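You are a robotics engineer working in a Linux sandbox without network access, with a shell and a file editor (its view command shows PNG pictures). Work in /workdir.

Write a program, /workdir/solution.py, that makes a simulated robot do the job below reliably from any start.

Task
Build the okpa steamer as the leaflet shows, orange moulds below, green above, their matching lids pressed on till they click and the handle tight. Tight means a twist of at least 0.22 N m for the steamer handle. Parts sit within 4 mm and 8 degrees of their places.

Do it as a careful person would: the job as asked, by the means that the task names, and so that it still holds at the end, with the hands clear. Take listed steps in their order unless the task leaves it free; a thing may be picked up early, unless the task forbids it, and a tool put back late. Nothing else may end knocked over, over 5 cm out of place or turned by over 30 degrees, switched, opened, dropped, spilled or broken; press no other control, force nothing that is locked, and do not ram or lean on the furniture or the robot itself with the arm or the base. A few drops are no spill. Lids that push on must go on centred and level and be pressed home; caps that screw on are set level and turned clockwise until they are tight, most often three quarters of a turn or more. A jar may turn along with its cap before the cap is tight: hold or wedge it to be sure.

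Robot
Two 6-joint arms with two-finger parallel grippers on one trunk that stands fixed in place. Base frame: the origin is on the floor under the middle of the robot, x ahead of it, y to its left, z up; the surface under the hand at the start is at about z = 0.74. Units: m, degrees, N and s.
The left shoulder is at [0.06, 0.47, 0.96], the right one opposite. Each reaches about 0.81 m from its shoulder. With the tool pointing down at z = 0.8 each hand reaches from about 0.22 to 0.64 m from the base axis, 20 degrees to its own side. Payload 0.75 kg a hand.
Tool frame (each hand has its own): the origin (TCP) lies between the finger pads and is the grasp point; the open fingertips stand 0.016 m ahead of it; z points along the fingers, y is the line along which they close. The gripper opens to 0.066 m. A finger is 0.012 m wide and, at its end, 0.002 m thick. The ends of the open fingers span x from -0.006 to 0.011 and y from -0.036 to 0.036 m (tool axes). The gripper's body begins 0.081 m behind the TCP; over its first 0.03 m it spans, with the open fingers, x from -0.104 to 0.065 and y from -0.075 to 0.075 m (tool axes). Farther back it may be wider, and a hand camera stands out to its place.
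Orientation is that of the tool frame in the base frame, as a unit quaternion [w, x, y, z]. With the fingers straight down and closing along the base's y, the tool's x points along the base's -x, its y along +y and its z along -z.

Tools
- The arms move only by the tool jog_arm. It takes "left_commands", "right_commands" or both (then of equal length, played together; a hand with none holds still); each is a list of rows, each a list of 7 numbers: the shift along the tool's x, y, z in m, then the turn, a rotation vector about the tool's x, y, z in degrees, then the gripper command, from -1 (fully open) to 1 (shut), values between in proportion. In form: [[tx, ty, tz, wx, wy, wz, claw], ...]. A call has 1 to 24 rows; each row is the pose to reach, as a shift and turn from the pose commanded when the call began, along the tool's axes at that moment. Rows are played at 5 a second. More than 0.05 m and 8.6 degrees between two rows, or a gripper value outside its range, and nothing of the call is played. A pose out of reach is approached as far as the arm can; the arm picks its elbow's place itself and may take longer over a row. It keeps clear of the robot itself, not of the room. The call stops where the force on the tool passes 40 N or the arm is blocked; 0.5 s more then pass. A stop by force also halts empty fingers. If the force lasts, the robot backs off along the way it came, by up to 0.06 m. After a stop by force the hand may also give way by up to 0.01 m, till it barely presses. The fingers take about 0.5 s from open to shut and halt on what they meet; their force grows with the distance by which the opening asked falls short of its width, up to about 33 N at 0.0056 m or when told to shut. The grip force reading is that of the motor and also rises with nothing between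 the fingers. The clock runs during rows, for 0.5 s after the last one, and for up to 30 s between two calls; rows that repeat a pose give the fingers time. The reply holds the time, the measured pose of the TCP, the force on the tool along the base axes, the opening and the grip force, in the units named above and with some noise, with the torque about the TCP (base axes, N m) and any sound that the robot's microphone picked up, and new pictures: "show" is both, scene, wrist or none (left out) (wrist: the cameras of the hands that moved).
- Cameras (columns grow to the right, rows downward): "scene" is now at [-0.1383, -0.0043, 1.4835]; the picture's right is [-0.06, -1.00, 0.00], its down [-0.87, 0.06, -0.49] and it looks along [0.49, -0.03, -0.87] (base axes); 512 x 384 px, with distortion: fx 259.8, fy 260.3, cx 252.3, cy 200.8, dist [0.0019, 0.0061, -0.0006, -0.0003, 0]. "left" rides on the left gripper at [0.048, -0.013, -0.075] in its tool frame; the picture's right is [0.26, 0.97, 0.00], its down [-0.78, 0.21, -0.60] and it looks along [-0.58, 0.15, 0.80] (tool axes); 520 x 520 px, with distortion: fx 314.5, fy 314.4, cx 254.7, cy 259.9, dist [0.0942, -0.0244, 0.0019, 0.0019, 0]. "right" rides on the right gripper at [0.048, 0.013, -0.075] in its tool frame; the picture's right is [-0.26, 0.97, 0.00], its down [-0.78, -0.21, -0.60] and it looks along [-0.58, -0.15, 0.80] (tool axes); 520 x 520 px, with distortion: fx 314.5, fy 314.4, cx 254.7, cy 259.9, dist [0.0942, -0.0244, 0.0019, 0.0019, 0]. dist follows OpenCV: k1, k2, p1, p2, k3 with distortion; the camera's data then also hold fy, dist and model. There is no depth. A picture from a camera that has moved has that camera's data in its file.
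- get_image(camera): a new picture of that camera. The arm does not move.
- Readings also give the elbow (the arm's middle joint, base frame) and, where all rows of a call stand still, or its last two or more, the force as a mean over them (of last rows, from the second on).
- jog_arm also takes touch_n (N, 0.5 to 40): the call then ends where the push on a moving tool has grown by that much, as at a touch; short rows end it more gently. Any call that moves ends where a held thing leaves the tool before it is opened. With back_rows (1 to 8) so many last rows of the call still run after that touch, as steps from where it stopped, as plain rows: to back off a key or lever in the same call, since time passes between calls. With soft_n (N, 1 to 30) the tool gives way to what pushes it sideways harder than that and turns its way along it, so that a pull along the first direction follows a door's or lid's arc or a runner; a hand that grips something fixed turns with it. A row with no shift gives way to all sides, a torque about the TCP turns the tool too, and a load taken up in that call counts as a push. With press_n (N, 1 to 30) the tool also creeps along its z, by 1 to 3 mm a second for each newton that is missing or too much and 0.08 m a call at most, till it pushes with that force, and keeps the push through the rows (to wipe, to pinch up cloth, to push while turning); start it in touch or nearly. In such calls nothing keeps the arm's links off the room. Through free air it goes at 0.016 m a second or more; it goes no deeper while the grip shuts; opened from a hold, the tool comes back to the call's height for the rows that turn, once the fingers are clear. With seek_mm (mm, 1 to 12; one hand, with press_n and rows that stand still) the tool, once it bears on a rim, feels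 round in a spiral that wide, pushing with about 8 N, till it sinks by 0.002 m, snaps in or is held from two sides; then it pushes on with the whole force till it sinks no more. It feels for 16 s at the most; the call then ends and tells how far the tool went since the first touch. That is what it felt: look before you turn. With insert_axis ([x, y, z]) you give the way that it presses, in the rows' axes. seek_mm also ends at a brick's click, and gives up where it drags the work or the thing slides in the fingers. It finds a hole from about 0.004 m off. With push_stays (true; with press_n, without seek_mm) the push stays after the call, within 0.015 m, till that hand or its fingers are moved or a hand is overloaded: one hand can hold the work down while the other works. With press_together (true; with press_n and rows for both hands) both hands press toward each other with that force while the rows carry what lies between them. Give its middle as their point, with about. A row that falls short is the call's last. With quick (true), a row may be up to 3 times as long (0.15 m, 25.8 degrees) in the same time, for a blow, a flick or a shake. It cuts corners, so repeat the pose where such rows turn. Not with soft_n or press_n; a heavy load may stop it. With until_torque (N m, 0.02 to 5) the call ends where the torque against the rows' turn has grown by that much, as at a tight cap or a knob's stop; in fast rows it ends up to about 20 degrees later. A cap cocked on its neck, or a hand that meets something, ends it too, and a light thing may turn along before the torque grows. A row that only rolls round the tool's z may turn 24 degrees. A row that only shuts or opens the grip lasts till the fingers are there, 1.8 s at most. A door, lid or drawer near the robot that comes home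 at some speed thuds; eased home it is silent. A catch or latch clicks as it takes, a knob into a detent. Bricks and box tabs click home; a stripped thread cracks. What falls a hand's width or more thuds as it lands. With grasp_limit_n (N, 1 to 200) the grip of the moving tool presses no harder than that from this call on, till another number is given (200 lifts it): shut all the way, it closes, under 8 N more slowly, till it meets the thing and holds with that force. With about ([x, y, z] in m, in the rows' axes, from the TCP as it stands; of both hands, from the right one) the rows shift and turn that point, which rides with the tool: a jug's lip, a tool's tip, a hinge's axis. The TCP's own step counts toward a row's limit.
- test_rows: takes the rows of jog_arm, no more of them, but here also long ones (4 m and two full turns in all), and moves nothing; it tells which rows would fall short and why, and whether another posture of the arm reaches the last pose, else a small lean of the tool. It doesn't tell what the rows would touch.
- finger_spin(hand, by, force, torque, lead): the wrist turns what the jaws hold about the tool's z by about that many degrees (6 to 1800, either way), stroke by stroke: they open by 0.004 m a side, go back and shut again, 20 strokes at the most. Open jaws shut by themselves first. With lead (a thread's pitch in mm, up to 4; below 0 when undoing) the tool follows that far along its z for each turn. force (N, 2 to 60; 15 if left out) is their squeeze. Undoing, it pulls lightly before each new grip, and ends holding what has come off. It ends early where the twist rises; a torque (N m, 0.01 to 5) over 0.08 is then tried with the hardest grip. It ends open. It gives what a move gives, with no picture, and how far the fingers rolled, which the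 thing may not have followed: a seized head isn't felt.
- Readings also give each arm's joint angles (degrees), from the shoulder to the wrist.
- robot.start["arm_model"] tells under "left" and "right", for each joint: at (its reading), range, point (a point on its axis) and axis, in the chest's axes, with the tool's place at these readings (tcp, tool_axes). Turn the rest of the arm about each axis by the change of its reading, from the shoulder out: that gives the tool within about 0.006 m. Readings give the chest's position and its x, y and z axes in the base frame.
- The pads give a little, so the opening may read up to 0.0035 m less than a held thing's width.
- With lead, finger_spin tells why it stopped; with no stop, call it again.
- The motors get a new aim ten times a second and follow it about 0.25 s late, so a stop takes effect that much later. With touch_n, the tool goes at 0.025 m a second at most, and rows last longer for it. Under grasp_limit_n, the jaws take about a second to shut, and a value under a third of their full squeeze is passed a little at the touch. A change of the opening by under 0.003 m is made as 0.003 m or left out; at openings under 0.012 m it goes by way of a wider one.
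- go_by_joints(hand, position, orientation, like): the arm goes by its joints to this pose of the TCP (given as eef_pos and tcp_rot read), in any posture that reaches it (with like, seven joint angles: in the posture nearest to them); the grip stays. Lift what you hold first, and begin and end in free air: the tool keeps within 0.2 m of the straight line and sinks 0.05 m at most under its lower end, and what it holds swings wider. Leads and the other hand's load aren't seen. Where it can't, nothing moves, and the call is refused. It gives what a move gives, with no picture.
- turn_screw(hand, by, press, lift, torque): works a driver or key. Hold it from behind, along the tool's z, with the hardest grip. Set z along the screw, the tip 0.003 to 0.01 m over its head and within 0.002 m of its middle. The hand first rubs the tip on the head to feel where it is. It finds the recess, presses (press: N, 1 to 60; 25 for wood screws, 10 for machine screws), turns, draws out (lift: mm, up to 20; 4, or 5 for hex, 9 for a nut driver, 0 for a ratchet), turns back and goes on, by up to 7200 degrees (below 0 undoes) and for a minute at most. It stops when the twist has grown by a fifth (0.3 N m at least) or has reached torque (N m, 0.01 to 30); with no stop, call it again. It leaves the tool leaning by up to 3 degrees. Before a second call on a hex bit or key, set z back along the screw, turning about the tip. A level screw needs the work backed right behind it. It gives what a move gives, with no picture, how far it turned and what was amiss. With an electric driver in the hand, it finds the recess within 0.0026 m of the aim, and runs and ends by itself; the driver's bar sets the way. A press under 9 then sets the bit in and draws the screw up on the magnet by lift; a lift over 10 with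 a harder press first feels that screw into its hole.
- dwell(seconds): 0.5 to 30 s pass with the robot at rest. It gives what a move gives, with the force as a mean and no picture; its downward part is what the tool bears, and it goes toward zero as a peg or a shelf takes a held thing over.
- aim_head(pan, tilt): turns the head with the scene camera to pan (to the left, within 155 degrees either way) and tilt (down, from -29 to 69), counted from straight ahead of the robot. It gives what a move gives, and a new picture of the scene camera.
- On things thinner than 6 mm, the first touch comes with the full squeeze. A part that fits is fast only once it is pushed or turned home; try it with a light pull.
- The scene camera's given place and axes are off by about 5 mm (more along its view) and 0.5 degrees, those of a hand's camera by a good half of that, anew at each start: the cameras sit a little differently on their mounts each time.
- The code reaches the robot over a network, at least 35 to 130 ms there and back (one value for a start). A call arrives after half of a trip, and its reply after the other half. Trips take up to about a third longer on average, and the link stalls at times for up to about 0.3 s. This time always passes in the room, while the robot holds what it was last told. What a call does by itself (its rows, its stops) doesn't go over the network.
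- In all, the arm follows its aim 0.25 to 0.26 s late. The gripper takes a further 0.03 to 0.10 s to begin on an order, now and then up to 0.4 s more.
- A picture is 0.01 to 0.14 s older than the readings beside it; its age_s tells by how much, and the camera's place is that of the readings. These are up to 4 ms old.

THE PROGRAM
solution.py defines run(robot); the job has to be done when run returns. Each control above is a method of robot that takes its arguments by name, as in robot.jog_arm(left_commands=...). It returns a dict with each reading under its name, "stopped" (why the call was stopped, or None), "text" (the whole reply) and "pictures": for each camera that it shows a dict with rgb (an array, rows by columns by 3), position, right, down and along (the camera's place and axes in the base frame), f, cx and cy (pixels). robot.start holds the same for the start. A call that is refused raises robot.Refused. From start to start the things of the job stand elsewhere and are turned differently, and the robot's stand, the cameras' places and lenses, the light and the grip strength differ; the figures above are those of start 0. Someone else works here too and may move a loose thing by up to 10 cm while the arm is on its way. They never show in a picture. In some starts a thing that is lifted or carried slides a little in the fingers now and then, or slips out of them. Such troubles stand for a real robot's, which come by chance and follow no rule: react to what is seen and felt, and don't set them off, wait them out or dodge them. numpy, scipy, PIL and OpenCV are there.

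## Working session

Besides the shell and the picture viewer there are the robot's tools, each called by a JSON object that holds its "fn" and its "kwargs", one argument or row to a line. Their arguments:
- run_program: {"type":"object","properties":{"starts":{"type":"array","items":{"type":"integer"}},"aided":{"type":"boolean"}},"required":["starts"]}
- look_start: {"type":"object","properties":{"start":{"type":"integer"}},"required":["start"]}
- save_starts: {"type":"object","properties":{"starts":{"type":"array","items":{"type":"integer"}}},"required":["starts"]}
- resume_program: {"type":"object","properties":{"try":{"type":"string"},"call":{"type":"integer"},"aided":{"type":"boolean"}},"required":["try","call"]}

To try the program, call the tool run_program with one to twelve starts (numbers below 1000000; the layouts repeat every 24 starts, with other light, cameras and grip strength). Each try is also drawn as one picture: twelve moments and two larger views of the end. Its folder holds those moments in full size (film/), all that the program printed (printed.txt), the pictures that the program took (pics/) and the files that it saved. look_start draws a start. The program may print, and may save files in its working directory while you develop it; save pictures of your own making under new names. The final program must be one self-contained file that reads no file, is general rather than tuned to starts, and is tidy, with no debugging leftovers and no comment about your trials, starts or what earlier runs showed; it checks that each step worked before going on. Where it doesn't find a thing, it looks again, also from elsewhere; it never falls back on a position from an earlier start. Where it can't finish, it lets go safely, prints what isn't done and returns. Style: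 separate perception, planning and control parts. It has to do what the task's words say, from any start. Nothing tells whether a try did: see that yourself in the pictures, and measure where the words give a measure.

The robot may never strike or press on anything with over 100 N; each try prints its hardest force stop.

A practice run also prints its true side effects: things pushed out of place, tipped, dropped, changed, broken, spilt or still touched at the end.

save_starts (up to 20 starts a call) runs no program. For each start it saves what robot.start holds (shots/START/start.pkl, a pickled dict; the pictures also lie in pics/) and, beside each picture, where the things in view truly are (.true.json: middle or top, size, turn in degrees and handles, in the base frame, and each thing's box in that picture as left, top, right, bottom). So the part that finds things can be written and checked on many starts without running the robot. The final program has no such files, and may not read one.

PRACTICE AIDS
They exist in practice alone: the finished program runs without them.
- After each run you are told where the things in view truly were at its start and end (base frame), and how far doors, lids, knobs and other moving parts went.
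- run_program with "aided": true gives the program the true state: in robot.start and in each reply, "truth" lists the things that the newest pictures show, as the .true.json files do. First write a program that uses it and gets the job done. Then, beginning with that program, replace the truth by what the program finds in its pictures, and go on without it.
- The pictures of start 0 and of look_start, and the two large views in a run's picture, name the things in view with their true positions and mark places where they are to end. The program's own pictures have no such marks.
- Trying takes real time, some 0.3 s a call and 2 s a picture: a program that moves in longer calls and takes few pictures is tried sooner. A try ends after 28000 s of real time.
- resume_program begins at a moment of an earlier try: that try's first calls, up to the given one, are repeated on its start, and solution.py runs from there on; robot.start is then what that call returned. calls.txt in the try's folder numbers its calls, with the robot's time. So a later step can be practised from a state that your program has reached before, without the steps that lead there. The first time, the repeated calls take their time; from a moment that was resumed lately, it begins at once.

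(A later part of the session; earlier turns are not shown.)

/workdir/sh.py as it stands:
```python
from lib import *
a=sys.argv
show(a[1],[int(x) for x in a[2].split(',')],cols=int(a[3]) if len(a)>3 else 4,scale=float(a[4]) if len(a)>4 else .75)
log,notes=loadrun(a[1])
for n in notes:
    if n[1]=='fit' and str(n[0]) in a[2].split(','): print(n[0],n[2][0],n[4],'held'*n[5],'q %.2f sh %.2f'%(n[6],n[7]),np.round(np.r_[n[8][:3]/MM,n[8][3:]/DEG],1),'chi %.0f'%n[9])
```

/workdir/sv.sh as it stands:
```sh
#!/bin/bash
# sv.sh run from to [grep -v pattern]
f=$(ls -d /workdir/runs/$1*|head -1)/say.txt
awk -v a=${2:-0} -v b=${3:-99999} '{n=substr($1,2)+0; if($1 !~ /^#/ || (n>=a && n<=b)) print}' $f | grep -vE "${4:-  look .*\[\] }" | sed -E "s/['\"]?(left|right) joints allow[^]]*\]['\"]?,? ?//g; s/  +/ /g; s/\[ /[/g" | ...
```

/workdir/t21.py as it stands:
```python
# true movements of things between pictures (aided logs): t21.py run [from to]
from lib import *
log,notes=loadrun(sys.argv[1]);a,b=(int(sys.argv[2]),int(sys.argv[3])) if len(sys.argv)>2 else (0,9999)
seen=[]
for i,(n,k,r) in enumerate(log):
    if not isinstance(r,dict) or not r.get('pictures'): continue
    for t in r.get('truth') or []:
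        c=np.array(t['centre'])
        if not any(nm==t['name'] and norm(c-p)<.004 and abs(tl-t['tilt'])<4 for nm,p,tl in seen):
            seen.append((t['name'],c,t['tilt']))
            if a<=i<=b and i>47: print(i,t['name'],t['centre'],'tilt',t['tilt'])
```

```bash
cd /workdir; cat src/40_planning.py src/50_transfer.py
```

```text
# ======================================================================================================
# Planning
# ======================================================================================================

class Room:
    """Tells how near a hand, and what it holds, comes to the table, the parts, the trunk and the other hand."""

    FACES = np.array([[0, 1, 2], [4, 5, 6], [0, 1, 4], [1, 2, 5], [2, 3, 6], [3, 0, 7]])
    BETWEEN_HANDS = 0.025

    def __init__(self, world, side, opening, without=(), load=None, floor=TABLE + BOARD, other_hand=()):
        things = np.vstack([carry(part.T, part.shape.surface) for part in world.lying_about() if part not in without]
                           + [TRUNK_FRONT])
        corners = np.array(hand_blocks(opposite(side), FULL_OPENING))
        hand = np.unique(((corners[:, None] + corners[:, :, None]) / 2).reshape(-1, 3), axis=0)
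        self.points = np.vstack([things] + [carry(T, hand) for T in other_hand])
        self.margins = np.where(np.arange(len(self.points)) < len(things), 0, self.BETWEEN_HANDS)
        blocks = np.array(hand_blocks(side, opening))
        a, b, c = blocks[:, self.FACES].transpose(2, 0, 1, 3)
        normals = unit(np.cross(b - a, c - a))
        normals *= np.sign((normals * (a - blocks.mean(axis=1, keepdims=True))).sum(axis=2, keepdims=True))
        self.normals, self.levels = normals.reshape(-1, 3), (normals * a).sum(axis=2).ravel()
        self.corners, self.load = blocks.reshape(-1, 3), load
        self.floors = np.where(self.corners[:, 2] > 0, floor, TABLE + BOARD)

    def clearance(self, T):
        nearest = min((carry(T, self.corners)[:, 2] - self.floors).min(), 0.05)
        local = carry(inverse(T), self.points)
        close = (np.abs(local - [-0.02, 0, -0.105]) - [0.125, 0.115, 0.16]).max(axis=1) < self.margins
        if close.any():
            outside = (local[close] @ self.normals.T - self.levels).reshape(close.sum(), -1, len(self.FACES))
            nearest = min(nearest, (outside.max(axis=2).min(axis=1) - self.margins[close]).min())
        if self.load:
            shape, grip = self.load.shape, self.load.local
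            x, y, z = (carry(inverse(grip), local) - shape.middle).T
            outside = np.maximum(np.hypot(x, y) - shape.radius, np.abs(z) - shape.height / 2) - self.margins
            nearest = min(nearest, outside.min(), lowest(shape, T @ grip) - TABLE - BOARD)
        return nearest


def backed(T, distance):
    """T drawn back between the jaws: along the fingers, or more steeply where these lie flat."""
    steeper = max(np.arctan2(-T[2, 0], -T[2, 2]) - 35 * DEG, 0)
    return T @ pose(p=-distance * rot_y(steeper)[:, 2])


def joint_path(start, end, share=1.0):
    """Steps in joint space that suit the arm's speed and the limits on a row."""
    turn = np.abs(end - start)
    count = int(max(turn.max() / (4.6 * DEG), turn[:3].sum() / (3.6 * DEG), turn.sum() / (9 * DEG)) / share) + 1
    return list(np.linspace(start, end, count + 1)[1:])


def straight_path(mounting, start, end, step):
    d = difference(end, start)
    count = int(max(norm(d[:3]) / step, norm(d[3:]) / (300 * DEG * step), 0)) + 1
    path = [mounting.joints(blend(start, end, (k + 1) / count)) for k in range(count)]
    return None if any(q is None for q in path) else path


def route(mounting, room, start, end):
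    """The lowest way between two postures that keeps clear, else the clearest: (clearance lacking, legs)."""
    ends = [mounting.tool(q) for q in (start, end)]
    slack = [room.clearance(T) - 3 * MM for T in ends]

    def over(q, T, height):
        inward = unit((SHOULDER[mounting.side] - T[:3, 3]) * [1, 1, 0])
        lifted = (mounting.joints(nudge(T, UP * max(height - T[2, 3], 0) + inward * pull))
                  for pull in (0, 0.02, 0.05, 0.1))
        return next((found for found in lifted if found is not None), q)

    def shortfall(q):
        T = mounting.tool(q)
        wanted = min(0.022, *(s + 0.15 * norm((T - end)[:3, 3]) for s, end in zip(slack, ends)))
        return wanted - room.clearance(T)

    options = []
    for height in TABLE + np.array([0, 0.09, 0.12, 0.15, 0.18, 0.21, 0.24, 0.28, 0.33]):
        stops = [start, over(start, ends[0], height), over(end, ends[1], height), end]
        legs = [(a, b) for a, b in zip(stops, stops[1:]) if np.abs(a - b).max() > 1e-6] or [(start, end)]
        worst = max(shortfall(q) for a, b in legs for q in joint_path(a, b, 0.5))
        options.append((worst, [joint_path(a, b) for a, b in legs]))
        if worst <= 0:
            break
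    return min(options, key=lambda option: option[0])


def strain(q):
    """How awkward a posture is: stretched out, with a straight wrist, or twisted."""
    if q is None:
        return np.inf
    q = q / DEG
    return ((max(q[1] - 64, 0) / 4) ** 2 + (max(60 - q[2], 0) / 20) ** 2 + (max(22 - q[4], 0) / 10) ** 2
            + (q[3] / 90) ** 2 + (q[5] / 150) ** 2 + (max(q[2] - 138, 0) / 8) ** 2
            + (max(q[4] - 110, 0) / 8) ** 2)


def viewpoint(mounting, room, point, distance, yaw, lean):
    """A posture from which the hand's camera sees the point just below the fingertips."""
    sight = mounting.camera[:3, :3] @ unit(np.array([0, -0.3, 1]))
    options = []
    for turn, tip, farther in itertools.product(np.arange(-60, 61, 15) * DEG, np.arange(-30, 31, 10) * DEG,
                                                (0, 0.04, 0.08, 0.13)):
        R = leaning(yaw + turn, lean + tip)
        T = pose(R, point - R @ (mounting.camera[:3, 3] + sight * (distance + farther)))
        q = mounting.joints(T)
        options.append((0.3 * strain(q) + (turn / 0.5) ** 2 + (tip / 0.35) ** 2 + 8 * farther, T, q))
    for cost, T, q in sorted(options, key=lambda option: option[0]):
        if q is not None and room.clearance(T) > 0.03:
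            return q
    return None


def bearing(side, point):
    """The yaw from an arm's shoulder to a point."""
    x, y, _ = point - SHOULDER[side]
    return np.arctan2(y, x)



# ---- Grips and transfers -----------------------------------------------------------------------------

class Hold:
    """Where on its axis a shape is gripped, its width there, and how the hand may slant from the axis.

    A slant is a lean in the plane between the jaws, and a roll out of it.  The rough slants serve only
    to get hold of a part that lies awkwardly, and to put it down again.
    """

    LEANS = (0, 15, 25, 35, 40, 45, 50, 55, 60, 70, 80, 90, 135, -25, -45, -60, -90)

    def __init__(self, height, width, weight, lean, rough_lean, roll):
        self.height, self.width, self.weight = height * MM, width * MM, weight
        slants = [(angle, 0) for angle in self.LEANS if abs(angle) <= lean]
        rough = itertools.product(np.arange(30, rough_lean + 1, 4), np.arange(-roll, roll + 1, 10))
        self.slants, self.rough = np.array(slants) * DEG, np.array(slants + list(rough)) * DEG
        self.opening = min(self.width + 0.022, FULL_OPENING)
        self.release = min(self.width + 0.014, FULL_OPENING)

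    def fits(self, width):
        return -0.005 < width - self.width < 0.003

    def tool(self, spin, lean, roll=0):
        R = rot_z(spin) @ rot([roll, 0, 0]) @ leaning(0, lean)
        return pose(R, UP * self.height - R @ PAD)


HOLDS = {TIER: Hold(16, 26, 1.5, 55, 54, 0), MOULD: Hold(37, 54.1, 0.3, 135, 70, 0),
         LID: Hold(19.8, 17.5, 0.1, 50, 74, 10), SPACER: Hold(37, 22, 0.4, 90, 146, 10),
         HANDLE: Hold(57.5, 35, 0.4, 90, 146, 20)}
SPINS = np.arange(24) * 15 * DEG
RELAY_COST = 5.0  # a part goes by way of the table where the direct way costs this much more


class Seat:
    """Where a part belongs: over a point of the part that bears it, or on the table.

    The part is lined up within the play, goes straight down from the entry height, and is pressed home
    by the pushes, each on top of the last.
    """

    def __init__(self, bearer, offset, entry, play, pushes, like=None):
        self.bearer, self.offset, self.entry, self.play, self.pushes = bearer, offset, entry, play, pushes
        self.like = like

    @property
    def T(self):
        if self.bearer is None:
            return self.offset
        R = rot_between(UP, self.bearer.T[:3, 2]) @ rot_z(yaw_of(self.like.T if self.like else self.offset))
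        return pose(R, (self.bearer.T @ self.offset)[:3, 3])


def levelled(shape, T):
    """The pose of a lying part, spun about its axis so that its y is level."""
    if tilt_of(T) < 45 * DEG or tilt_of(T) > 135 * DEG:
        return T
    return T @ pose(rot_z(np.arctan2(T[2, 1], T[2, 0])))


def stance_cost(mounting, room, T, lift):
    """How ill a pose of the tool suits gripping or releasing, with the ways up and back from it."""
    if T[2, 2] > -0.3 or abs(T[2, 1]) > 0.5 or mounting.joints(T) is None:
        return np.inf
    ways = (T, backed(T, 0.06), raised(T, lift))
    cost = max(strain(mounting.joints(way)) for way in ways)
    if cost > 8:
        return np.inf
    clear = min(room.clearance(way) for way in ways + (backed(T, 0.025), raised(T, lift / 2)))
    return cost + (max(0.009 - clear, 0) / 0.004) ** 2 if clear > -0.002 else np.inf


def stances(world, side, part, T, slants, opening, lift):
    """The cost of holding a part at T, for each slant and spin of the hand."""
    hold, T = HOLDS[part.shape], levelled(part.shape, T)
    room = Room(world, side, opening, [part], floor=min(lowest(part.shape, T), TABLE + BOARD))
    return np.array([[stance_cost(world.mountings[side], room, T @ hold.tool(spin, *slant), lift) for spin in SPINS]
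                     for slant in slants]) + slants ** 2 @ [[0.3], [20]]


def pick_stances(world, side, part, T):
    return stances(world, side, part, T, HOLDS[part.shape].slants, HOLDS[part.shape].opening, 0.04)


def put_stances(world, side, part, seat):
    return stances(world, side, part, seat.T, HOLDS[part.shape].slants, HOLDS[part.shape].release, seat.entry + 0.02)


def rough_stances(world, side, part):
    return stances(world, side, part, part.T, HOLDS[part.shape].rough, HOLDS[part.shape].opening, 0.04)


def linked(shape, picks, puts):
    """The cost of each grip for a carry: the hand may spin between as far as the part looks the same."""
    period = 8 if len(shape.holes) else 1
    return picks + np.tile(puts.reshape(len(puts), -1, period).min(axis=1), len(SPINS) // period)


def plan_grip(world, side, part, seat):
    """The best pose of the tool, in the part's frame, for taking it to a seat, or with no seat just for
    getting hold of it.  None if there is none."""
    hold = HOLDS[part.shape]
    if seat:
        costs = linked(part.shape, pick_stances(world, side, part, part.T), put_stances(world, side, part, seat))
    else:
        costs = rough_stances(world, side, part)
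    i, j = np.unravel_index(costs.argmin(), costs.shape)
    if np.isinf(costs[i, j]):
        return None
    return inverse(part.T) @ levelled(part.shape, part.T) @ hold.tool(SPINS[j], *hold.rough[i])


def plan_reach(world, part):
    """The arm that best gets hold of a part in any way: (cost, side)."""
    return min((rough_stances(world, side, part).min(), side) for side in SIDES)


def plan_spin(world, part, seat):
    """How a held part is best spun about its axis in its seat: (cost, spin)."""
    room = Room(world, part.holder.side, HOLDS[part.shape].release, floor=TABLE)
    tools = {spin: seat.T @ pose(rot_z(spin)) @ inverse(part.local)
             for spin in np.arange(0, 360, 120 if len(part.shape.holes) else 5) * DEG}
    return min((stance_cost(part.holder, room, T, seat.entry + 0.02), spin) for spin, T in tools.items())


def plan_next(world, parts, seats):
    """Match parts to seats.  Gives the part to go first, its seat, the arm to take it there, and what that
    costs more than with the part lying well.  A part that lies astray on the steamer goes before the others."""
    parts = [part for part in parts if norm((part.middle - world.foot.middle)[:2]) < FOOT.radius] or parts
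    picks = {(part, side): pick_stances(world, side, part, part.T) for part in parts for side in SIDES}
    puts = {(seat, side): put_stances(world, side, parts[0], seat) for seat in seats for side in SIDES}
    best = {(part, seat): min((linked(part.shape, picks[part, side], puts[seat, side]).min(), side) for side in SIDES)
            for part in parts for seat in seats}
    count = min(len(parts), len(seats))
    matches = [list(zip(some, order)) for some in itertools.combinations(parts, count)
               for order in itertools.permutations(seats, count)]
    match = min(matches, key=lambda pairs: sum(min(best[pair][0], RELAY_COST + 5) for pair in pairs))
    part, seat = min(match, key=lambda pair: best[pair][0])
    cost, side = best[part, seat]
    return part, seat, side, cost - min(20, *(puts[seat, side].min() for side in SIDES))


def shut_in(world, part):
    """Whether the growing steamer is going to keep the hands from a part."""
    later = world.foreseen(part)
    return (all(pick_stances(later, side, part, part.T).min() > 4 for side in SIDES)
            and plan_reach(later, part)[0] > plan_reach(world, part)[0] + 3)


def blocker(world, part):
    """A loose part that keeps the hands from this one and can be taken away; else None."""
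    for other in world.loose():
        cleared = copy.copy(world)
        cleared.parts = [rest for rest in world.parts if rest is not other]
        if (other is not part and norm(other.middle - part.middle) < 0.22
                and np.isfinite(plan_reach(cleared, part)[0] + plan_reach(world, other)[0])):
            return other
    return None


def table_spots(shape, parts):
    """Places for a shape on the table: (point, distance from the farther shoulder, gap to each of the parts)."""
    surfaces = [carry(part.T, part.shape.surface) for part in parts]
    for x, y in itertools.product(np.arange(SURE_TABLE + 0.63 * shape.size, 0.63 - shape.size, 0.02),
                                  np.arange(-0.5, 0.51, 0.02)):
        spot = np.array([x, y, TABLE])
        gaps = np.array([np.hypot(*(points - spot).T[:2]).min() for points in surfaces]) - shape.size
        yield spot, max(norm((spot - SHOULDER[side])[:2]) for side in SIDES), gaps


def free_spots(world, part, bare):
    """Free places on the table, well within the reach of both arms: (cost, point), the best first."""
    others, chosen = [other for other in world.lying_about() if other is not part], []
    spots = [(5 * far + 10 * max(0.04 - gaps.min(), 0) + 2 * (not bare(spot, part.shape.size)), spot)
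             for spot, far, gaps in table_spots(part.shape, others) if gaps.min() > 0.006]
    for cost, spot in sorted(spots, key=lambda option: option[0]):
        if all(norm(spot - other) > 0.06 for _, other in chosen):
            chosen.append((cost, spot))
    return chosen


def plan_clearing(world, tier):
    """The place for a tier between the arms from which the fewest small parts have to go: (point, parts)."""
    others, options = [other for other in world.lying_about() if other is not tier], [(np.inf, None, [])]
    for spot, far, gaps in table_spots(TIER, others):
        parts = list(itertools.compress(others, gaps < 0.008))
        if far < 0.72 and not any(part.built or part.shape is TIER for part in parts):
            options.append((len(parts) + far, spot, parts))
    return min(options, key=lambda option: option[0])[1:]


def plan_stop(world, part, seat, bare):
    """Where a held part is best put on the table, to go on to a seat later; None if nowhere.

    A lid or a mould that is held at a flat slant may be set down on its edge, and then drops flat.
    The handle, which topples easily, is rather laid than stood up.
    """
    shape, later, best = part.shape, world.foreseen(part), (np.inf, None)
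    puts = {side: put_stances(world, side, part, seat) for side in SIDES}
    for cost, spot in free_spots(world, part, bare)[:12]:
        across = rot_z(bearing(part.holder.side, spot))[:, 1]
        for rest in resting_poses(shape) + resting_poses(shape, fallen=True) * (shape in (MOULD, SPACER)):
            stops = []
            for tip in np.array([0, 8, 16, 24] if shape in (LID, MOULD) and rest[2, 2] == 1 else [0]) * DEG:
                T = pose(rot(tip * across), spot) @ rest
                stop = Seat(None, raised(T, TABLE - lowest(shape, T)), 0.012, 5 * MM, [1])
                stops.append((cost + 8 * tip + plan_spin(world, part, stop)[0], stop))
            total, stop = min(stops, key=lambda option: option[0])
            total += 3 * (shape is HANDLE and rest[2, 2] == 1)
            if total < best[0]:
                total += min(20, *(linked(shape, pick_stances(later, side, part, pose(p=spot) @ rest),
                                          puts[side]).min() for side in SIDES))
                best = min(best, (total, stop), key=lambda option: option[0])
    return best[1]


def hole_seats(world, tier):
    """The holes of a tier that are still empty."""
    seats = [Seat(tier, pose(p=(x, y, PLATE - BEAD)), BEAD, 1.5 * MM, [2]) for x, y in TIER.holes]
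    return [seat for seat in seats if all(gap(MOULD, seat.T, MOULD, mould.T) > 0.03 for mould in world.moulds_in(tier))]


def way_up(world, part):
    """How far a part has to go straight up to be free; from the post, that is over its tip."""
    threaded = part.shape is not FOOT and gap(part.shape, part.T, FOOT, world.foot.T) < 0.008
    return max(0.035, (TABLE + FOOT.height + 0.01 - part.T[2, 3]) * threaded)


def plan_tier_yaw(world, mould):
    """The yaw of the tiers at which the arms, and above all the one near this mould, get at the holes best."""
    near = min(SIDES, key=lambda side: norm(mould.middle - SHOULDER[side]))

    def cost(angle):
        seat = Seat(world.foot, pose(p=rot_z(angle - yaw_of(world.foot.T)) @ [HOLE_CIRCLE, 0, 0.012]), BEAD, 0, [])
        return min(min(put_stances(world, side, mould, seat).min() + 2 * (side != near) for side in SIDES), 30)

    yaws = np.arange(0, 120, 20) * DEG
    return yaws[np.argmin([sum(cost(yaw + k * 120 * DEG) for k in range(3)) for yaw in yaws])]


def plan_stroke(world, side, handle):
    """The longest clockwise stroke that a hand can give the handle: (cost, lean, first spin, last spin)."""
    hold, mounting = HOLDS[HANDLE], world.mountings[side]
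    room = Room(world, side, hold.release, [handle])
    spins = bearing(side, handle.middle) + np.arange(90, -91, -5) * DEG
    options = [(np.inf, 0, 0, 0)]
    for lean in np.arange(0, 66, 5) * DEG:
        tools = [pose(p=handle.T[:3, 3]) @ hold.tool(spin, lean) for spin in spins]
        fine = [stance_cost(mounting, room, T, 0.01) < 2 for T in tools]
        for good, group in itertools.groupby(range(len(spins)), fine.__getitem__):
            group = list(group)
            if good and len(group) > 4:
                options.append((1 / (spins[group[0]] - spins[group[-1]]) + lean, lean, *spins[[group[0], group[-1]]]))
    return min(options)


def tier_seat(foot, yaw=0.0, like=None):
    height = COLLAR + (TIER.height + SPACER.height) * (like is not None)
    return Seat(foot, pose(rot_z(yaw), UP * height), FOOT.height - height, 0.8 * MM, [2], like)


def spacer_seat(foot):
    height = COLLAR + TIER.height
    return Seat(foot, pose(p=UP * height), FOOT.height - height, 0.8 * MM, [2])


def handle_seat(foot):
    """Where the handle rests before it is turned: on the start of the thread."""
    height = COLLAR + 2 * TIER.height + SPACER.height + THREAD
    return Seat(foot, pose(p=UP * height), FOOT.height - height, 0.5 * MM, [4])


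def lid_seat(mould):
    return Seat(mould, pose(p=UP * (MOULD.height - PLUG)), PLUG, 1.2 * MM, [8, 8, 3])
```

```bash
cd /workdir; cat src/60_control.py; tail -12 src/10_geometry.py; cat build.py; cat devwrap.py
```

```text
# ======================================================================================================
# Control
# ======================================================================================================

class Setback(Exception):
    """A step did not work out, and has to be looked at and tried again."""


class BadGrip(Setback):
    """A part cannot be put in its seat the way it is held."""


class NoClick(BadGrip):
    """A lid has been pressed on in vain."""


class SteamerMoved(Setback):
    """The steamer does not show where it should."""


class Servo:
    """How far the soft joints of an arm rest from their aims, through sag, friction and loads."""

    STIFFNESS = np.array([100, 240, 230, 52, 120, 10.0])

    def __init__(self, side):
        self.side = side

    def give(self, q, force):
        """How far the joints give way while the pads exert this force."""
        return jacobian(self.side, q, carry(forward(self.side, q)[0], PAD))[:3].T @ force / self.STIFFNESS

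    def slack(self, q):
        """The sag of each joint, and the half width of the band in which friction holds it."""
        T, axes, _ = forward(self.side, q)
        fore = np.sin(q[1] + q[2])
        both = fore + np.sin(q[1] + UPPER_BEND)
        along, across = np.cross(T[:3, 2], -UP) @ axes.T, np.cross(T[:3, 0], -UP) @ axes.T
        sag = np.array([0, 0.75 * both, 0.53 * fore, 0, 0, -0.55 * across[5]]) + along * [0, 0.19, 0.06, 0.57, 0.41, 0]
        return sag * DEG, np.array([0.28, max(0.52 * both - 0.09, 0.15), 0.41 + 0.1 * fore, 0.14, 0.14, 0.35]) * DEG

    def aim(self, q, heading=0, weight=0):
        """The aim at which the joints come to q, moving the way of heading and bearing a weight."""
        sag, band = self.slack(q)
        return q - sag + heading * band + self.give(q, UP * weight)


class Arm:
    """One arm with its gripper."""

    STILL = np.array([0.05, 0.07, 0.08, 0.2, 0.15, 0.4]) * DEG

    def __init__(self, robot, world, side):
        self.robot, self.world, self.side = robot, world, side
        self.mounting, self.servo = world.mountings[side], Servo(side)
        self.other = world.mountings[opposite(side)]
        self.heading, self.trim, self.opening = np.zeros(6), np.zeros(6), FULL_OPENING
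        self.aimed, self.aim_known = self.servo.aim(self.q), False
        self.reply, self.clicked = None, False

    @property
    def q(self):
        return self.mounting.q

    @property
    def tool(self):
        return self.mounting.now

    @property
    def part(self):
        return next((part for part in self.world.parts if part.holder is self.mounting), None)

    @property
    def claw(self):
        return float(np.clip(1 - 2 * self.opening / FULL_OPENING, -1, 1))

    def room(self, other_hand=()):
        return Room(self.world, self.side, max(self.mounting.width, self.opening), load=self.part,
                    other_hand=[self.other.now, *other_hand])

    def swing(self, q):
        """Let the robot take the arm to a posture by itself; after that its aim is known exactly."""
        aim = self.servo.aim(q)
        T = forward(self.side, aim)[0]
        x, y, z, w = Rotation.from_matrix(T[:3, :3]).as_quat()
        like = np.insert(aim * JOINT_SIGNS[self.side] / DEG, 2, 0)
        self.world.read(self.robot.go_by_joints(hand=self.side, position=T[:3, 3].tolist(),
                                                orientation=[w, x, y, z], like=like.tolist()))
        self.aimed, self.aim_known, self.heading = aim, True, np.zeros(6)

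    def within_rows(self, start, end):
        """Aims up to the end that are at most a row apart."""
        d = difference(forward(self.side, end)[0], forward(self.side, start)[0])
        if norm(d[:3]) < 0.047 and norm(d[3:]) < 8 * DEG:
            return [end]
        return self.within_rows(start, (start + end) / 2) + self.within_rows((start + end) / 2, end)

    def send(self, aims):
        """Play aims as rows.  Tells whether all of them were played."""
        steps = [step for a, b in zip([self.aimed] + aims, aims) for step in self.within_rows(a, b)]
        while steps:
            back, rows = inverse(forward(self.side, self.aimed)[0]), []
            for aim in steps[:24]:
                T = back @ forward(self.side, aim)[0]
                turn = rotvec(T[:3, :3]) / DEG
                if rows and norm(turn - rows[-1][3:6]) > 8.5:
                    break
                rows.append([*T[:3, 3].tolist(), *turn.tolist(), self.claw])
            self.aimed, steps = steps[len(rows) - 1], steps[len(rows):]
            if not self.take_in(self.robot.jog_arm(**{self.side + "_commands": rows}, show="none")):
                return False
        return True

    def take_in(self, reply):
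        """Read the reply to a move.  Tells whether that went through."""
        self.world.read(reply)
        self.reply = reply
        self.clicked |= any(sound in reply["text"] for sound in ("click", "snap"))
        if reply["stopped"] or "out of reach" in reply["text"]:
            say('STOPPED',self.side,extra(reply))
            self.aimed, self.aim_known = self.servo.aim(self.q), False
            return False
        return True

    def check_grip(self):
        if self.part and not HOLDS[self.part.shape].fits(self.mounting.width):
            raise Setback(f"the {self.part.kind} has slipped out of the grip")

    def follow(self, legs, rest=0, press=0):
        """Move along legs of joint angles, ahead of sag and friction, and pressing down with a force."""
        aims, before = [], self.q
        weight = (HOLDS[self.part.shape].weight if self.part else 0) - press
        for leg in legs:
            moving = np.abs(np.array(leg) - before).max(axis=0) > self.STILL
            self.heading = self.heading * moving
            for k, q in enumerate(leg):
                step = q - before
                turns = moving & (np.abs(step) > 0.005 * DEG) & (np.sign(step) != self.heading)
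                self.heading = np.where(turns, np.sign(step), self.heading)
                if k == 0 and turns[:3].any():
                    aims.append(self.servo.aim(before, 0.7 * self.heading, weight) + self.trim)
                aims.append(self.servo.aim(q, self.heading, weight) + self.trim)
                before = q
        if not self.send(aims + aims[-1:] * rest):
            raise Setback("the arm was stopped")
        self.check_grip()
        return before - self.q

    def route(self, q):
        if q is None:
            raise Setback("the hand cannot reach where it should go")
        return route(self.mounting, self.room(), self.q, q)

    def travel(self, q):
        """Go through free air.  An arm that ends far from where it should has lost track of its aim."""
        self.trim = np.zeros(6)
        if np.abs(self.follow(self.route(q)[1])).max() > 2 * DEG or not self.aim_known:
            say('resync',self.side,(self.q-q)/DEG)
            self.swing(q)

    def line(self, T, step=0.008, rest=0, press=0):
        path = straight_path(self.mounting, self.tool, T, step)
        if path is None:
            raise Setback("the hand cannot go straight to where it should")
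        return self.follow([path], rest, press)

    def leave(self, T):
        """Go straight up or back to T.

        As far as the reach calls for it, the way bends toward the shoulder; at worst the arm just lifts.
        """
        inward = unit((SHOULDER[self.side] - T[:3, 3]) * [1, 1, 0])
        paths = (straight_path(self.mounting, self.tool, nudge(T, inward * pull), 0.008)
                 for pull in (0, 0.005, 0.01, 0.02, 0.035))
        self.follow([next(filter(None, paths), joint_path(self.q, self.q - [0, 8 * DEG, 0, 0, 0, 0]))])

    def settle(self, T, across, upright=1.5 * MM, point=PAD, tries=5):
        """Correct the joints till a point of the tool is where it would be at T."""
        for _ in range(tries):
            off = carry(T, point) - carry(self.tool, point)
            if norm(off[:2]) < across and abs(off[2]) < upright and norm(difference(T, self.tool)[3:]) < DEG:
                return
            self.trim = self.trim + np.clip(0.3 * self.line(T, 0.004, rest=1), -0.15 * DEG, 0.15 * DEG)
            note('settle',self.side,difference(self.tool,T),self.trim.copy())  # dev

    def push(self, force):
        """Add a downward push of the pads to the present aim."""
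        change = self.servo.give(self.q, -UP * force)
        if not self.send([self.aimed + change * share for share in (0.4, 0.7, 1)]):
            raise Setback("the arm was stopped")

    def relax(self):
        """Stay in place without pushing."""
        self.heading, self.trim = np.zeros(6), np.zeros(6)
        self.send(list(np.linspace(self.aimed, self.servo.aim(self.q), 4)[1:]))

    def set_opening(self, opening):
        self.opening = min(opening, FULL_OPENING)
        self.send([self.aimed] * 2)

    def withdraw(self):
        """Draw the open jaws back from a part; they open fully with the next move."""
        self.leave(backed(self.tool, 0.06))
        self.opening = FULL_OPENING

def spun_like(shape, T, like):
    """T turned about its own axis, as far as the shape looks the same, to lie nearest to like."""
    angle = yaw_of(inverse(T) @ like)
    if len(shape.holes):
        angle -= wrap(angle, 120 * DEG)
    return T @ pose(rot_z(angle))


def lowest(shape, T):
    return float(carry(T, shape.surface)[:, 2].min())

"""python build.py final | dev [experiment.py]"""
import sys,glob
s=''.join(open(f).read() for f in sorted(glob.glob('/workdir/src/[0-9]*.py'))).rstrip()+'\n'
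if sys.argv[1]=='final': s=''.join(l for l in s.splitlines(True) if not l.rstrip().endswith('# dev') and not l.strip().startswith(('say(','note(')))
if sys.argv[1]=='dev':
    for f in sys.argv[2:]: s+='\n'+open(f).read()
    s+=open('/workdir/devwrap.py').read()
compile(s,'solution.py','exec');open('/workdir/solution.py','w').write(s);print(len(s.splitlines()),'lines')

# ---- development only: log every call ----
import pickle as _pk, time as _tm, traceback as _tb
class _Log:
    def __init__(s, robot):
        s._r=robot; s.Refused=robot.Refused; s.start=robot.start; s.log=[('start',{},s._slim(robot.start))]; s.notes=[]
    def _slim(s,r):
        if not isinstance(r,dict): return r
        r=dict(r)
        if r.get('pictures'): r['pictures']={k:{a:b for a,b in p.items() if a!='rgb'} for k,p in r['pictures'].items()}
        return r
    def __getattr__(s,name):
        f=getattr(s._r,name)
        def call(**kw):
            try: r=f(**kw)
            except s.Refused as e:
                s.log.append((name,kw,'refused: '+str(e))); raise
            s.log.append((name,kw,s._slim(r))); return r
        return call
_L=None
def note(*a):
    if a[0]!='cand': _L.notes.append((len(_L.log)-1,)+a)
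def say(*a):
    with open('say.txt','a') as f: print('#%d'%(len(_L.log)-1),*a,file=f)
_main=globals().get('experiment') or run
def run(robot):
    global _L
    np.set_printoptions(precision=2,suppress=True,linewidth=200)
    _L=_Log(robot);t=_tm.time();c=_tm.process_time()
    try: _main(_L)
    except Exception as e: say(_tb.format_exc()[-1500:]);print('EXC',repr(e))
    finally:
        _pk.dump((_L.log,_L.notes),open('log.pkl','wb'));print('calls',len(_L.log),'real %.0f cpu %.0f'%(_tm.time()-t,_tm.process_time()-c),'MB',__import__('resource').getrusage(0).ru_maxrss//1024)
def mm(d): return np.round(np.r_[d[:3]/MM,d[3:]/DEG],1)
def extra(r):
    keys=('time_s','left','right','chest','head')
    return [l for l in r['text'].split('\n') if l and not l.startswith(keys)]+([r['stopped']] if r['stopped'] else [])
def dump_state(h):
    w=h.world
    return dict(P=w.P.astype(np.float32),parts=[(p.local,p.holder and p.holder.side,p.confirmed,p.built) for p in w.parts],bearers=[p.bearer and w.parts.index(p.bearer) for p in w.parts],
        mounts={s:(m.offsets,m.base,m.camera,m.frame) for s,m in w.mountings.items()},
        arms={s:(a.heading.copy(),a.trim.copy(),a.opening,a.aimed.copy(),a.aim_known) for s,a in h.arms.items()})
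def load_state(h,st):
    w=h.world;P=st['P'].astype(float);w.P=(P+P.T)/2+np.eye(len(P))*1e-11
    for p,(T,s,c,b) in zip(w.parts,st['parts']): p.local,p.holder,p.confirmed,p.built=T,s and w.mountings[s],c,b
    for p,b in zip(w.parts,st.get('bearers',[])): p.bearer=None if b is None else w.parts[b]
    for p in w.built():
        if p.shape is LID: p.bearer.lid=p
    for s,m in w.mountings.items(): m.offsets,m.base,m.camera,m.frame=st['mounts'][s]
    for s,a in h.arms.items(): a.heading,a.trim,a.opening,a.aimed,a.aim_known=st['arms'][s]
def resumed(robot):
    import base64,zlib
    job=Job(robot);load_state(job.hands,_pk.loads(zlib.decompress(base64.b64decode(STATE))));return job
```

```bash
cd /workdir; export OMP_NUM_THREADS=1 OPENBLAS_NUM_THREADS=1; W=150 ./sv.sh 022_start214 232 275; python t21.py 022_start214 232 275; echo; W=150 ./sv.sh 022_start213 400 440; python t21.py 022_start213 400 440
```

```text
#238 hover [-0.4 2.7 103.4 0.4 0.9 0. ]
#244 entry [0.4 0.6 95.6 0. -0.2 -0. ] [25.3 3.6 87.6 0. -8.2 -0. ]
#247 entry [-0.3 0.1 94.9 0. 0.2 0. ] [20.6 -1.4 99.8 -3.7 -8.9 -0. ]
#249 look ['r', 'l'] [('spacer', 0)] 9
#249 entry [-0.7 -0. 94.3 -0.1 0.2 0. ] [-0.7 -0.3 94.2 -0.2 0.1 0. ]
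#251 dip [0. 0.] [-0.5 0.4 87.1] [-0.7 0.6 83.8]
#252 down [-1.5 1.4 -6.3 0.4 0.4 0. ]
#253 pushed 2 [-3.3 3.5 -6.6 0.8 0.7 0. ] [-5.5, 8.0, 1.0] 0.0208 []
#257 released [-5.6 3.3 -7.2 0.5 0.6 0. ] 0.6750057956375254
#257 SETBACK Setback('the spacer does not sit right')
#257 ===== spacer left 0.0
#260 look ['l'] [('spacer', 0)] 7
#266 find_again spacer [0.42 0.13 0.78] was [0.46 0.13 0.79]
#266 SETBACK Setback('the spacer is not where it was')
#268 ===== spacer left 0.8
#270 look ['l'] [('orange mould', 0)] 8
#270 approach spacer left lean 25 roll -0 moved [2.9 -1.5 -0.2 -1.9 -3.7 -0. ]
#273 pick err [-0.1 1. -0.1 0.2 0. 0.1]
#274 width 0.0208
238 spacer tube [0.472, 0.132, 0.928] tilt 0
244 spacer tube [0.472, 0.13, 0.921] tilt 1
247 spacer tube [0.452, 0.126, 0.931] tilt 7
249 spacer tube [0.436, 0.125, 0.931] tilt 17
257 spacer tube [0.426, 0.131, 0.802] tilt 0

#401 approach green lid right lean 15 roll -0 moved [-0.3 0.7 0.2 0.4 -0.1 0. ]
#403 pick err [0.1 0.5 0.2 0. -0.2 0.2]
#404 width 0.0162
#406 grip change [-1.3 0.4 -0.4 -1.1 -0.2 0.3] 0.8845314036626157
#409 look ['l', 'r'] [('green mould', 0)] 12
#409 hover [-1.4 1.4 32.9 -0.1 0.1 -0. ]
#413 look ['l', 'r'] [('green mould', 0)] 12
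#413 entry [0.2 -0.5 10.7 -0.2 -0. -0. ] [0.1 -0.3 10.9 -0.2 0. -0. ]
#414 down [1.2 0.4 4.2 0.1 -0.3 0. ]
#415 pushed 8 [-1.1 0.4 0.4 0.1 -0.1 0. ] [2.3, 4.9, 15.8] 0.0165 []
#416 pushed 8 [-2. 0.2 -1.5 -0. 0.1 -0. ] [-0.8, 1.1, 19.5] 0.0162 []
#417 pushed 3 [-2.1 0.3 -2.1 0. 0.2 -0. ] [-5.6, -5.0, 21.3] 0.0162 []
#418 rocked 21 0 [-1.5 -0.8 -2.4 0. -2.1 0. ] [7.3, 6.5, 17.3] []
#419 rocked 21 1 [-1.3 -0.3 -3.7 -2.5 -2. -0. ] [-7.0, -9.4, 20.0] []
#420 rocked 21 -1 [-1.8 -1.5 -4. 2.1 -2.2 0. ] [5.3, 8.0, 17.0] []
#421 rocked 27 0 [-2. -0.5 -4.5 -0.1 -1.7 0. ] [-9.0, -12.3, 25.2] []
#422 rocked 27 1 [-1.7 -0. -4.3 -2.2 -1.5 -0. ] [-8.5, -12.5, 24.1] []
#423 rocked 27 -1 [-2.2 -1.6 -4.5 2. -2.4 0. ] [7.9, 8.0, 22.8] []
#424 SETBACK NoClick('the green lid does not click')
#430 stop green lid [0.33 0.02 0.74] tilt 0
#435 entry [-0.1 -1. 14.2 -0.3 0. -0. ] [3.3 3.8 17.1 11.5 -10.2 -0. ]
#437 down [0.6 1.1 0.1 0. -0.2 0. ]
#438 pushed 1 [0.8 0.9 0.1 -0. -0.1 0. ] [-4.5, -5.8, 1.9] 0.0159 []
406 green lid [0.443, -0.176, 0.797] tilt 1
409 green lid [0.45, -0.016, 0.917] tilt 0
413 green lid [0.452, -0.018, 0.895] tilt 0
430 green mould [0.45, -0.021, 0.854] tilt 0
430 green mould [0.541, 0.03, 0.854] tilt 0
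430 green lid [0.54, -0.074, 0.884] tilt 0
430 green lid [0.299, -0.461, 1.004] tilt 10
430 steamer handle [0.423, -0.255, 0.783] tilt 0
430 upper tier board [0.485, -0.285, 0.744] tilt 0
430 lower tier board [0.497, 0.302, 0.744] tilt 0
435 green lid [0.331, 0.019, 0.769] tilt 14
```

```bash
cd /workdir; export OMP_NUM_THREADS=1 OPENBLAS_NUM_THREADS=1; python sh.py 022_start214 238,244,247 2 1 | grep -v "mould\|lid"; cat src/20_vision.py
```

```text
238 r foot  q 0.71 sh 0.46 [ 1.3  0.3 -0.2  0.1 -0.1 -0. ] chi 0
238 r tier  q 0.85 sh 0.44 [ 0.6  0.1 -0.8  0.5 -0.5  0.1] chi 2
238 l spacer held q 0.68 sh 0.37 [-1.5  0.3 -0.2  0.3  1.6  0. ] chi 8
244 r foot  q 0.73 sh 0.46 [ 1.6  1.1 -2.4 -0.7  0.5  0. ] chi 1
244 r tier  q 0.84 sh 0.44 [ 0.6  0.6 -0.7  0.5 -0.3  0.3] chi 1
244 l spacer held q 0.66 sh 0.46 [24.9  3.1 -8.1 -0.  -8.1 -0. ] chi 1500
247 r foot  q 0.77 sh 0.44 [ 0.6  0.4  1.1  0.6 -0.4 -0. ] chi 0
247 r tier  q 0.84 sh 0.44 [ 0.   0.4 -0.5  0.4 -0.3  0.3] chi 1
247 l tier  q 0.76 sh 0.31 [-0.6  0.1 -0.1 -0.5 -0.9  6.8] chi 1
247 l spacer held q 0.70 sh 0.95 [20.8 -1.6  5.1 -3.7 -9.1  0. ] chi 973

# ======================================================================================================
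# Perception
# ======================================================================================================

def sample(image, u):
    u = u.astype(np.float32)
    return cv2.remap(image, u[..., 0], u[..., 1], cv2.INTER_LINEAR, borderMode=cv2.BORDER_REPLICATE)


def gradients(image):
    return cv2.Sobel(image, -1, 1, 0, scale=1 / 8), cv2.Sobel(image, -1, 0, 1, scale=1 / 8)


class View:
    """One picture with its lens.  It finds and fits shapes; poses are in the camera's frame."""

    def __init__(self, picture):
        self.pixels = picture["rgb"]
        self.focal = np.array([picture["f"], picture.get("fy", picture["f"])])
        self.centre = np.array([picture["cx"], picture["cy"]])
        self.lens = picture.get("dist", np.zeros(5))
        self.free = np.zeros(self.pixels.shape[:2], np.uint8)
        self.free[3:-3, 3:-3] = 1

    @property
    @lru_cache(maxsize=2)
    def rgb(self):
        return cv2.GaussianBlur(self.pixels.astype(np.float32), (0, 0), 0.6)

    @property
    @lru_cache(maxsize=2)
    def blown(self):
        return cv2.erode((self.rgb.min(axis=2) > 246).astype(np.float32), np.ones((3, 3)))

    @property
    @lru_cache(maxsize=2)
    def tints(self):
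        red, green, blue = cv2.split(np.log(self.rgb + 14))
        return {"orange": np.maximum(red - 0.6 * green - 0.4 * blue, 0),
                "green": np.maximum(green - np.maximum(red, blue), 0), "dark": -0.5 * np.maximum(red, green)}

    def project(self, P):
        k1, k2, p1, p2, k3 = self.lens
        x, y = np.clip(P[..., :2] / np.maximum(P[..., 2:], 1e-4), -1.5, 1.5).T
        r = np.minimum(x * x + y * y, 2.0)
        gain = 1 + r * (k1 + r * (k2 + r * k3))
        bent = [x * gain + 2 * p1 * x * y + p2 * (r + 2 * x * x), y * gain + p1 * (r + 2 * y * y) + 2 * p2 * x * y]
        return np.array(bent).T * self.focal + self.centre

    def ray(self, pixel):
        flat = (pixel - self.centre) / self.focal
        for _ in range(5):
            flat = flat + (pixel - self.project(np.r_[flat, 1])) / self.focal
        return unit(np.r_[flat, 1])

    def shows(self, u):
        x, y = np.clip(np.round(u), 0, np.array(self.free.shape[::-1]) - 1).astype(int).T
        return self.free[y, x] > 0

    def hide(self, corners, margin=3):
        """Leave out what lies behind the convex body with these corners."""
        share = np.linspace(0, 1, 12)[:, None, None, None]
        P = (corners[:, None] * share + corners[None] * (1 - share)).reshape(-1, 3)
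        P = P[(np.abs(P[:, :2]).max(axis=1) < 1.5 * P[:, 2])]
        if len(P):
            hull = cv2.convexHull(np.round(self.project(P)).astype(np.int32))
            cv2.fillConvexPoly(self.free, hull, 0)
            cv2.polylines(self.free, [hull], True, 0, 2 * margin)

    def outline(self, shape, T, others=(), pixels=5.0, whole=False):
        """The shape's edge points that should show, with their pixels, normals and outward sides.

        Each of the others is a shape, its pose, and whether it has the same tint.
        """
        step = pixels * norm(carry(T, shape.middle)) / self.focal[0]
        X, tangents, outward = shape.contour(inverse(T)[:3, 3], step)
        P = carry(T, X)
        u = self.project(P)
        along = unit(self.project(P + 1e-4 * tangents @ T[:3, :3].T) - u)
        keep = (P[:, 2] > 0.02) & (self.shows(u) | whole)
        for other, place, alike in others:
            middle = carry(place, other.middle)
            near = keep & (np.linalg.norm(np.cross(unit(P), middle), axis=1) < other.size)
            if near.any():
                behind = other.depth(inverse(place)[:3, 3], unit(P[near]) @ place[:3, :3])
                keep[near] = behind > np.linalg.norm(P[near], axis=1) - 2 * MM
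                outward[near] *= ~(alike & np.isfinite(behind))
        return X[keep], u[keep], (along[:, ::-1] * [-1, 1])[keep], outward[keep], keep.mean()

    @lru_cache(maxsize=4)
    def field(self, tint, blur):
        """Per pixel: the doubled direction of its edge, and the way in which the tint falls off."""
        gx, gy = gradients(cv2.GaussianBlur(self.rgb, (0, 0), 0.5 * blur))
        doubled = np.dstack([(gx * gx - gy * gy).sum(axis=2), 2 * (gx * gy).sum(axis=2)])
        doubled /= np.linalg.norm(doubled, axis=2, keepdims=True) + 45 / blur ** 2
        falling = np.zeros_like(doubled)
        if tint:
            falling = -np.dstack(gradients(cv2.GaussianBlur(self.tints[tint], (0, 0), 0.5 * blur + 0.3)))
            falling /= np.linalg.norm(falling, axis=2, keepdims=True) + 0.05 / blur
        field = np.dstack([doubled, falling]) * self.free[..., None]
        return cv2.GaussianBlur(field.astype(np.float32), (0, 0), 0.6 * blur)

    def slide(self, shape, tint, T, reach, others=()):
        """Slide the outline over the picture by up to reach pixels: the best score and the pose there."""
        middle = carry(T, shape.middle)
        size = self.focal[0] * shape.size / norm(middle)
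        blur = 1 if size < 30 else 2 if size < 70 else 3
        X, u, n, outward, _ = self.outline(shape, T, others, max(2.5, size / 9), whole=True)
        if len(u) < 8:
            return 0.0, T
        weights = np.column_stack([n[:, 0] ** 2 - n[:, 1] ** 2, 2 * n[:, 0] * n[:, 1], n * outward[:, None]])
        if tint:
            weights[:, :2] *= 0.25
        steps = np.arange(-(reach // blur), reach // blur + 1) * blur
        grid = np.stack(np.meshgrid(steps, steps), axis=-1).reshape(-1, 2)
        values = cv2.remap(self.field(tint, blur), (u[:, None] + grid).astype(np.float32), None, cv2.INTER_LINEAR)
        score = np.einsum("igc,ic->g", values, weights.astype(np.float32))
        score /= np.abs(outward).sum() + 0.25 * len(u) + 3 if tint else len(u) + 3
        best = score.argmax()
        centre = u.mean(axis=0)
        return score[best], pose(rot_between(self.ray(centre), self.ray(centre + grid[best]))) @ T

    def edges(self, tint, u, n, outward, reach):
        """For each outline point, how far along its normal the likeliest edge lies, and how clear it is."""
        s = np.arange(-reach - 1.5, reach + 1.51, 0.5)
        line = u[:, None] + s[:, None] * n[:, None]
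        lines = np.concatenate([line + k * (n[:, ::-1] * [-1, 1])[:, None] for k in (-1.5, 0, 1.5)])
        colour = sample(self.rgb, lines).reshape(3, len(u), -1, 3).mean(axis=0)
        change = np.linalg.norm(colour[:, 3:-1] - colour[:, 1:-3], axis=2)
        before, peak, after = change[:, :-2], change[:, 1:-1], change[:, 2:]
        clear = np.where((peak >= before) & (peak > after), np.clip((peak - 2) / 10, 0, 1), 0)
        if tint:
            level = sample(self.tints[tint], lines).reshape(3, len(u), -1).mean(axis=0)
            fall = (level[:, :-6] - level[:, 6:]) * outward[:, None]
            clear *= np.where(outward[:, None] != 0, np.clip(fall / 0.12, 0, 1), 1)
        merit = clear * np.minimum(peak, 40) ** 0.35 * np.exp(-(s[3:-3] / reach) ** 2)
        i, j = np.arange(len(u)), merit.argmax(axis=1)
        a, b, c = before[i, j], peak[i, j], after[i, j]
        offset = s[3:-3][j] + 0.25 * (a - c) / np.minimum(a - 2 * b + c, -1e-6)
        return np.where(clear[i, j] > 0, offset, 0), clear[i, j]

    def fit(self, shape, tint, T, doubt, reaches, others=()):
        """Pull the outline onto the picture's edges, from T and within doubt (a covariance)."""
        first, prior = T, np.linalg.inv(doubt)
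        size = self.focal[0] * shape.size / norm(carry(T, shape.middle))
        for reach in reaches:
            X, u, n, outward, share = self.outline(shape, T, others, np.clip(size / 12, 2, 5))
            if len(u) < 10:
                return None
            offset, clear = self.edges(tint, u, n, outward, reach)
            found = u + offset[:, None] * n
            for scale in (0.45 * reach, 0.3 * reach, 0.25 * reach):
                P = carry(T, X)
                miss = ((found - self.project(P)) * n).sum(axis=1)
                G = np.column_stack([n, -(n * P[:, :2]).sum(axis=1) / P[:, 2]]) * self.focal[0] / P[:, 2:]
                J = np.hstack([G, np.cross(P - T[:3, 3], G)])
                weight = clear / (1 + (miss / scale) ** 2) / max(scale, 0.8) ** 2
                information, pull = J.T @ (J * weight[:, None]), J.T @ (weight * miss)
                step = np.linalg.solve(information + prior, pull + prior @ difference(first, T))
                T = nudge(T, step[:3], step[3:])
        match = np.minimum(2 * clear, 1) * np.exp(-(miss / (0.8 + size / 250)) ** 2)
        counts = 1.0 + (outward != 0) if tint else 1 - 0.7 * sample(self.blown, u[None])[0]
        covariance = np.linalg.inv(information + np.linalg.inv(spread(0.04, 30 * DEG)))
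        remainder = covariance @ (pull - information @ step)
        return Fit(T, remainder, covariance, np.average(match, weights=counts), len(u), share)

    def locate(self, shape, tint, T, doubt, others=()):
        """Fits of a shape that is expected at T, from as many poses as the doubt calls for."""
        distance = norm(carry(T, shape.middle))
        shift = np.sqrt(np.linalg.eigvalsh(doubt[:3, :3])[-1])
        reach = int(np.clip(3 * shift * self.focal[0] / distance + 8, 0, 75))
        own = np.sqrt(np.diag(turned(doubt, T[:3, :3].T))[3:])
        turns = [np.zeros(3)] + [rot_z(k * 60 * DEG)[0] * tilt for tilt in (7 * DEG, 20 * DEG) for k in range(6)
                                 if own[:2].max() > 0.4 * tilt]
        if len(shape.holes):
            turns += [UP * k * 10 * DEG for k in range(-5, 7) if 0 < abs(k * 10 * DEG) < 2.5 * own[2]]
        about = pose(p=shape.middle)
        starts = [self.slide(shape, tint, T @ about @ pose(rot(turn)) @ inverse(about), reach, others)
                  for turn in turns]
        starts = [start for _, start in sorted(starts, key=lambda s: -s[0])[:5]] + [T]
        doubt = 3 * doubt + spread(2 * MM, 2 * DEG)
        wide = np.clip(self.focal[0] * shape.size / distance / 8, 3, 9)
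        fits = [self.fit(shape, tint, start, doubt, (wide, 0.7 * wide, 0.4 * wide + 1, 2.5, 2), others)
                for start in starts]
        return list(filter(None, fits + [self.fit(shape, tint, T, doubt / 3, (3, 2.5, 2), others)]))


class Fit:
    """A fitted pose, with the share of the outline that matched (quality) and the share that showed.

    T plus remainder is what the picture alone says, and covariance is how sure that is.
    """

    def __init__(self, T, remainder, covariance, quality, count, share):
        self.T, self.remainder, self.covariance = T, remainder, covariance
        self.quality, self.count, self.share = quality, count, share

    def measurement(self, shape, camera, expected):
        """The difference from the expected pose and its covariance, in the frame that camera is given in."""
        distance = norm(self.T[:3, 3])
        sight = np.r_[self.T[:3, 3], 0, 0, 0]
        floor = spread(0.2 * MM + 0.002 * distance, 0.4 * DEG) + np.outer(sight, sight) * 0.006 ** 2
        seen = spun_like(shape, camera @ nudge(self.T, self.remainder[:3], self.remainder[3:]), expected)
        return difference(seen, expected), turned(2 * self.covariance + floor, camera[:3, :3])


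def measure_mount(side, reply):
    """Where the hand's camera truly sits, from where the open fingers show in its picture."""
    view, fingers = View(reply["pictures"][side]), Fingers(reply[side + "_grip_width"])
    nominal = inverse(CAMERA_MOUNT[side])
    fits = [view.fit(fingers, "dark", nudge(nominal, np.array([x, y, 0]) * 3 * MM), spread(5 * MM, 0.15 * DEG),
                     (30, 20, 12, 6, 3, 2)) for x, y in ((0, 0), (1, 1), (1, -1), (-1, 1), (-1, -1))]
    best = max(filter(None, fits), key=lambda fit: fit.quality)
    return inverse(best.T), best.quality
```

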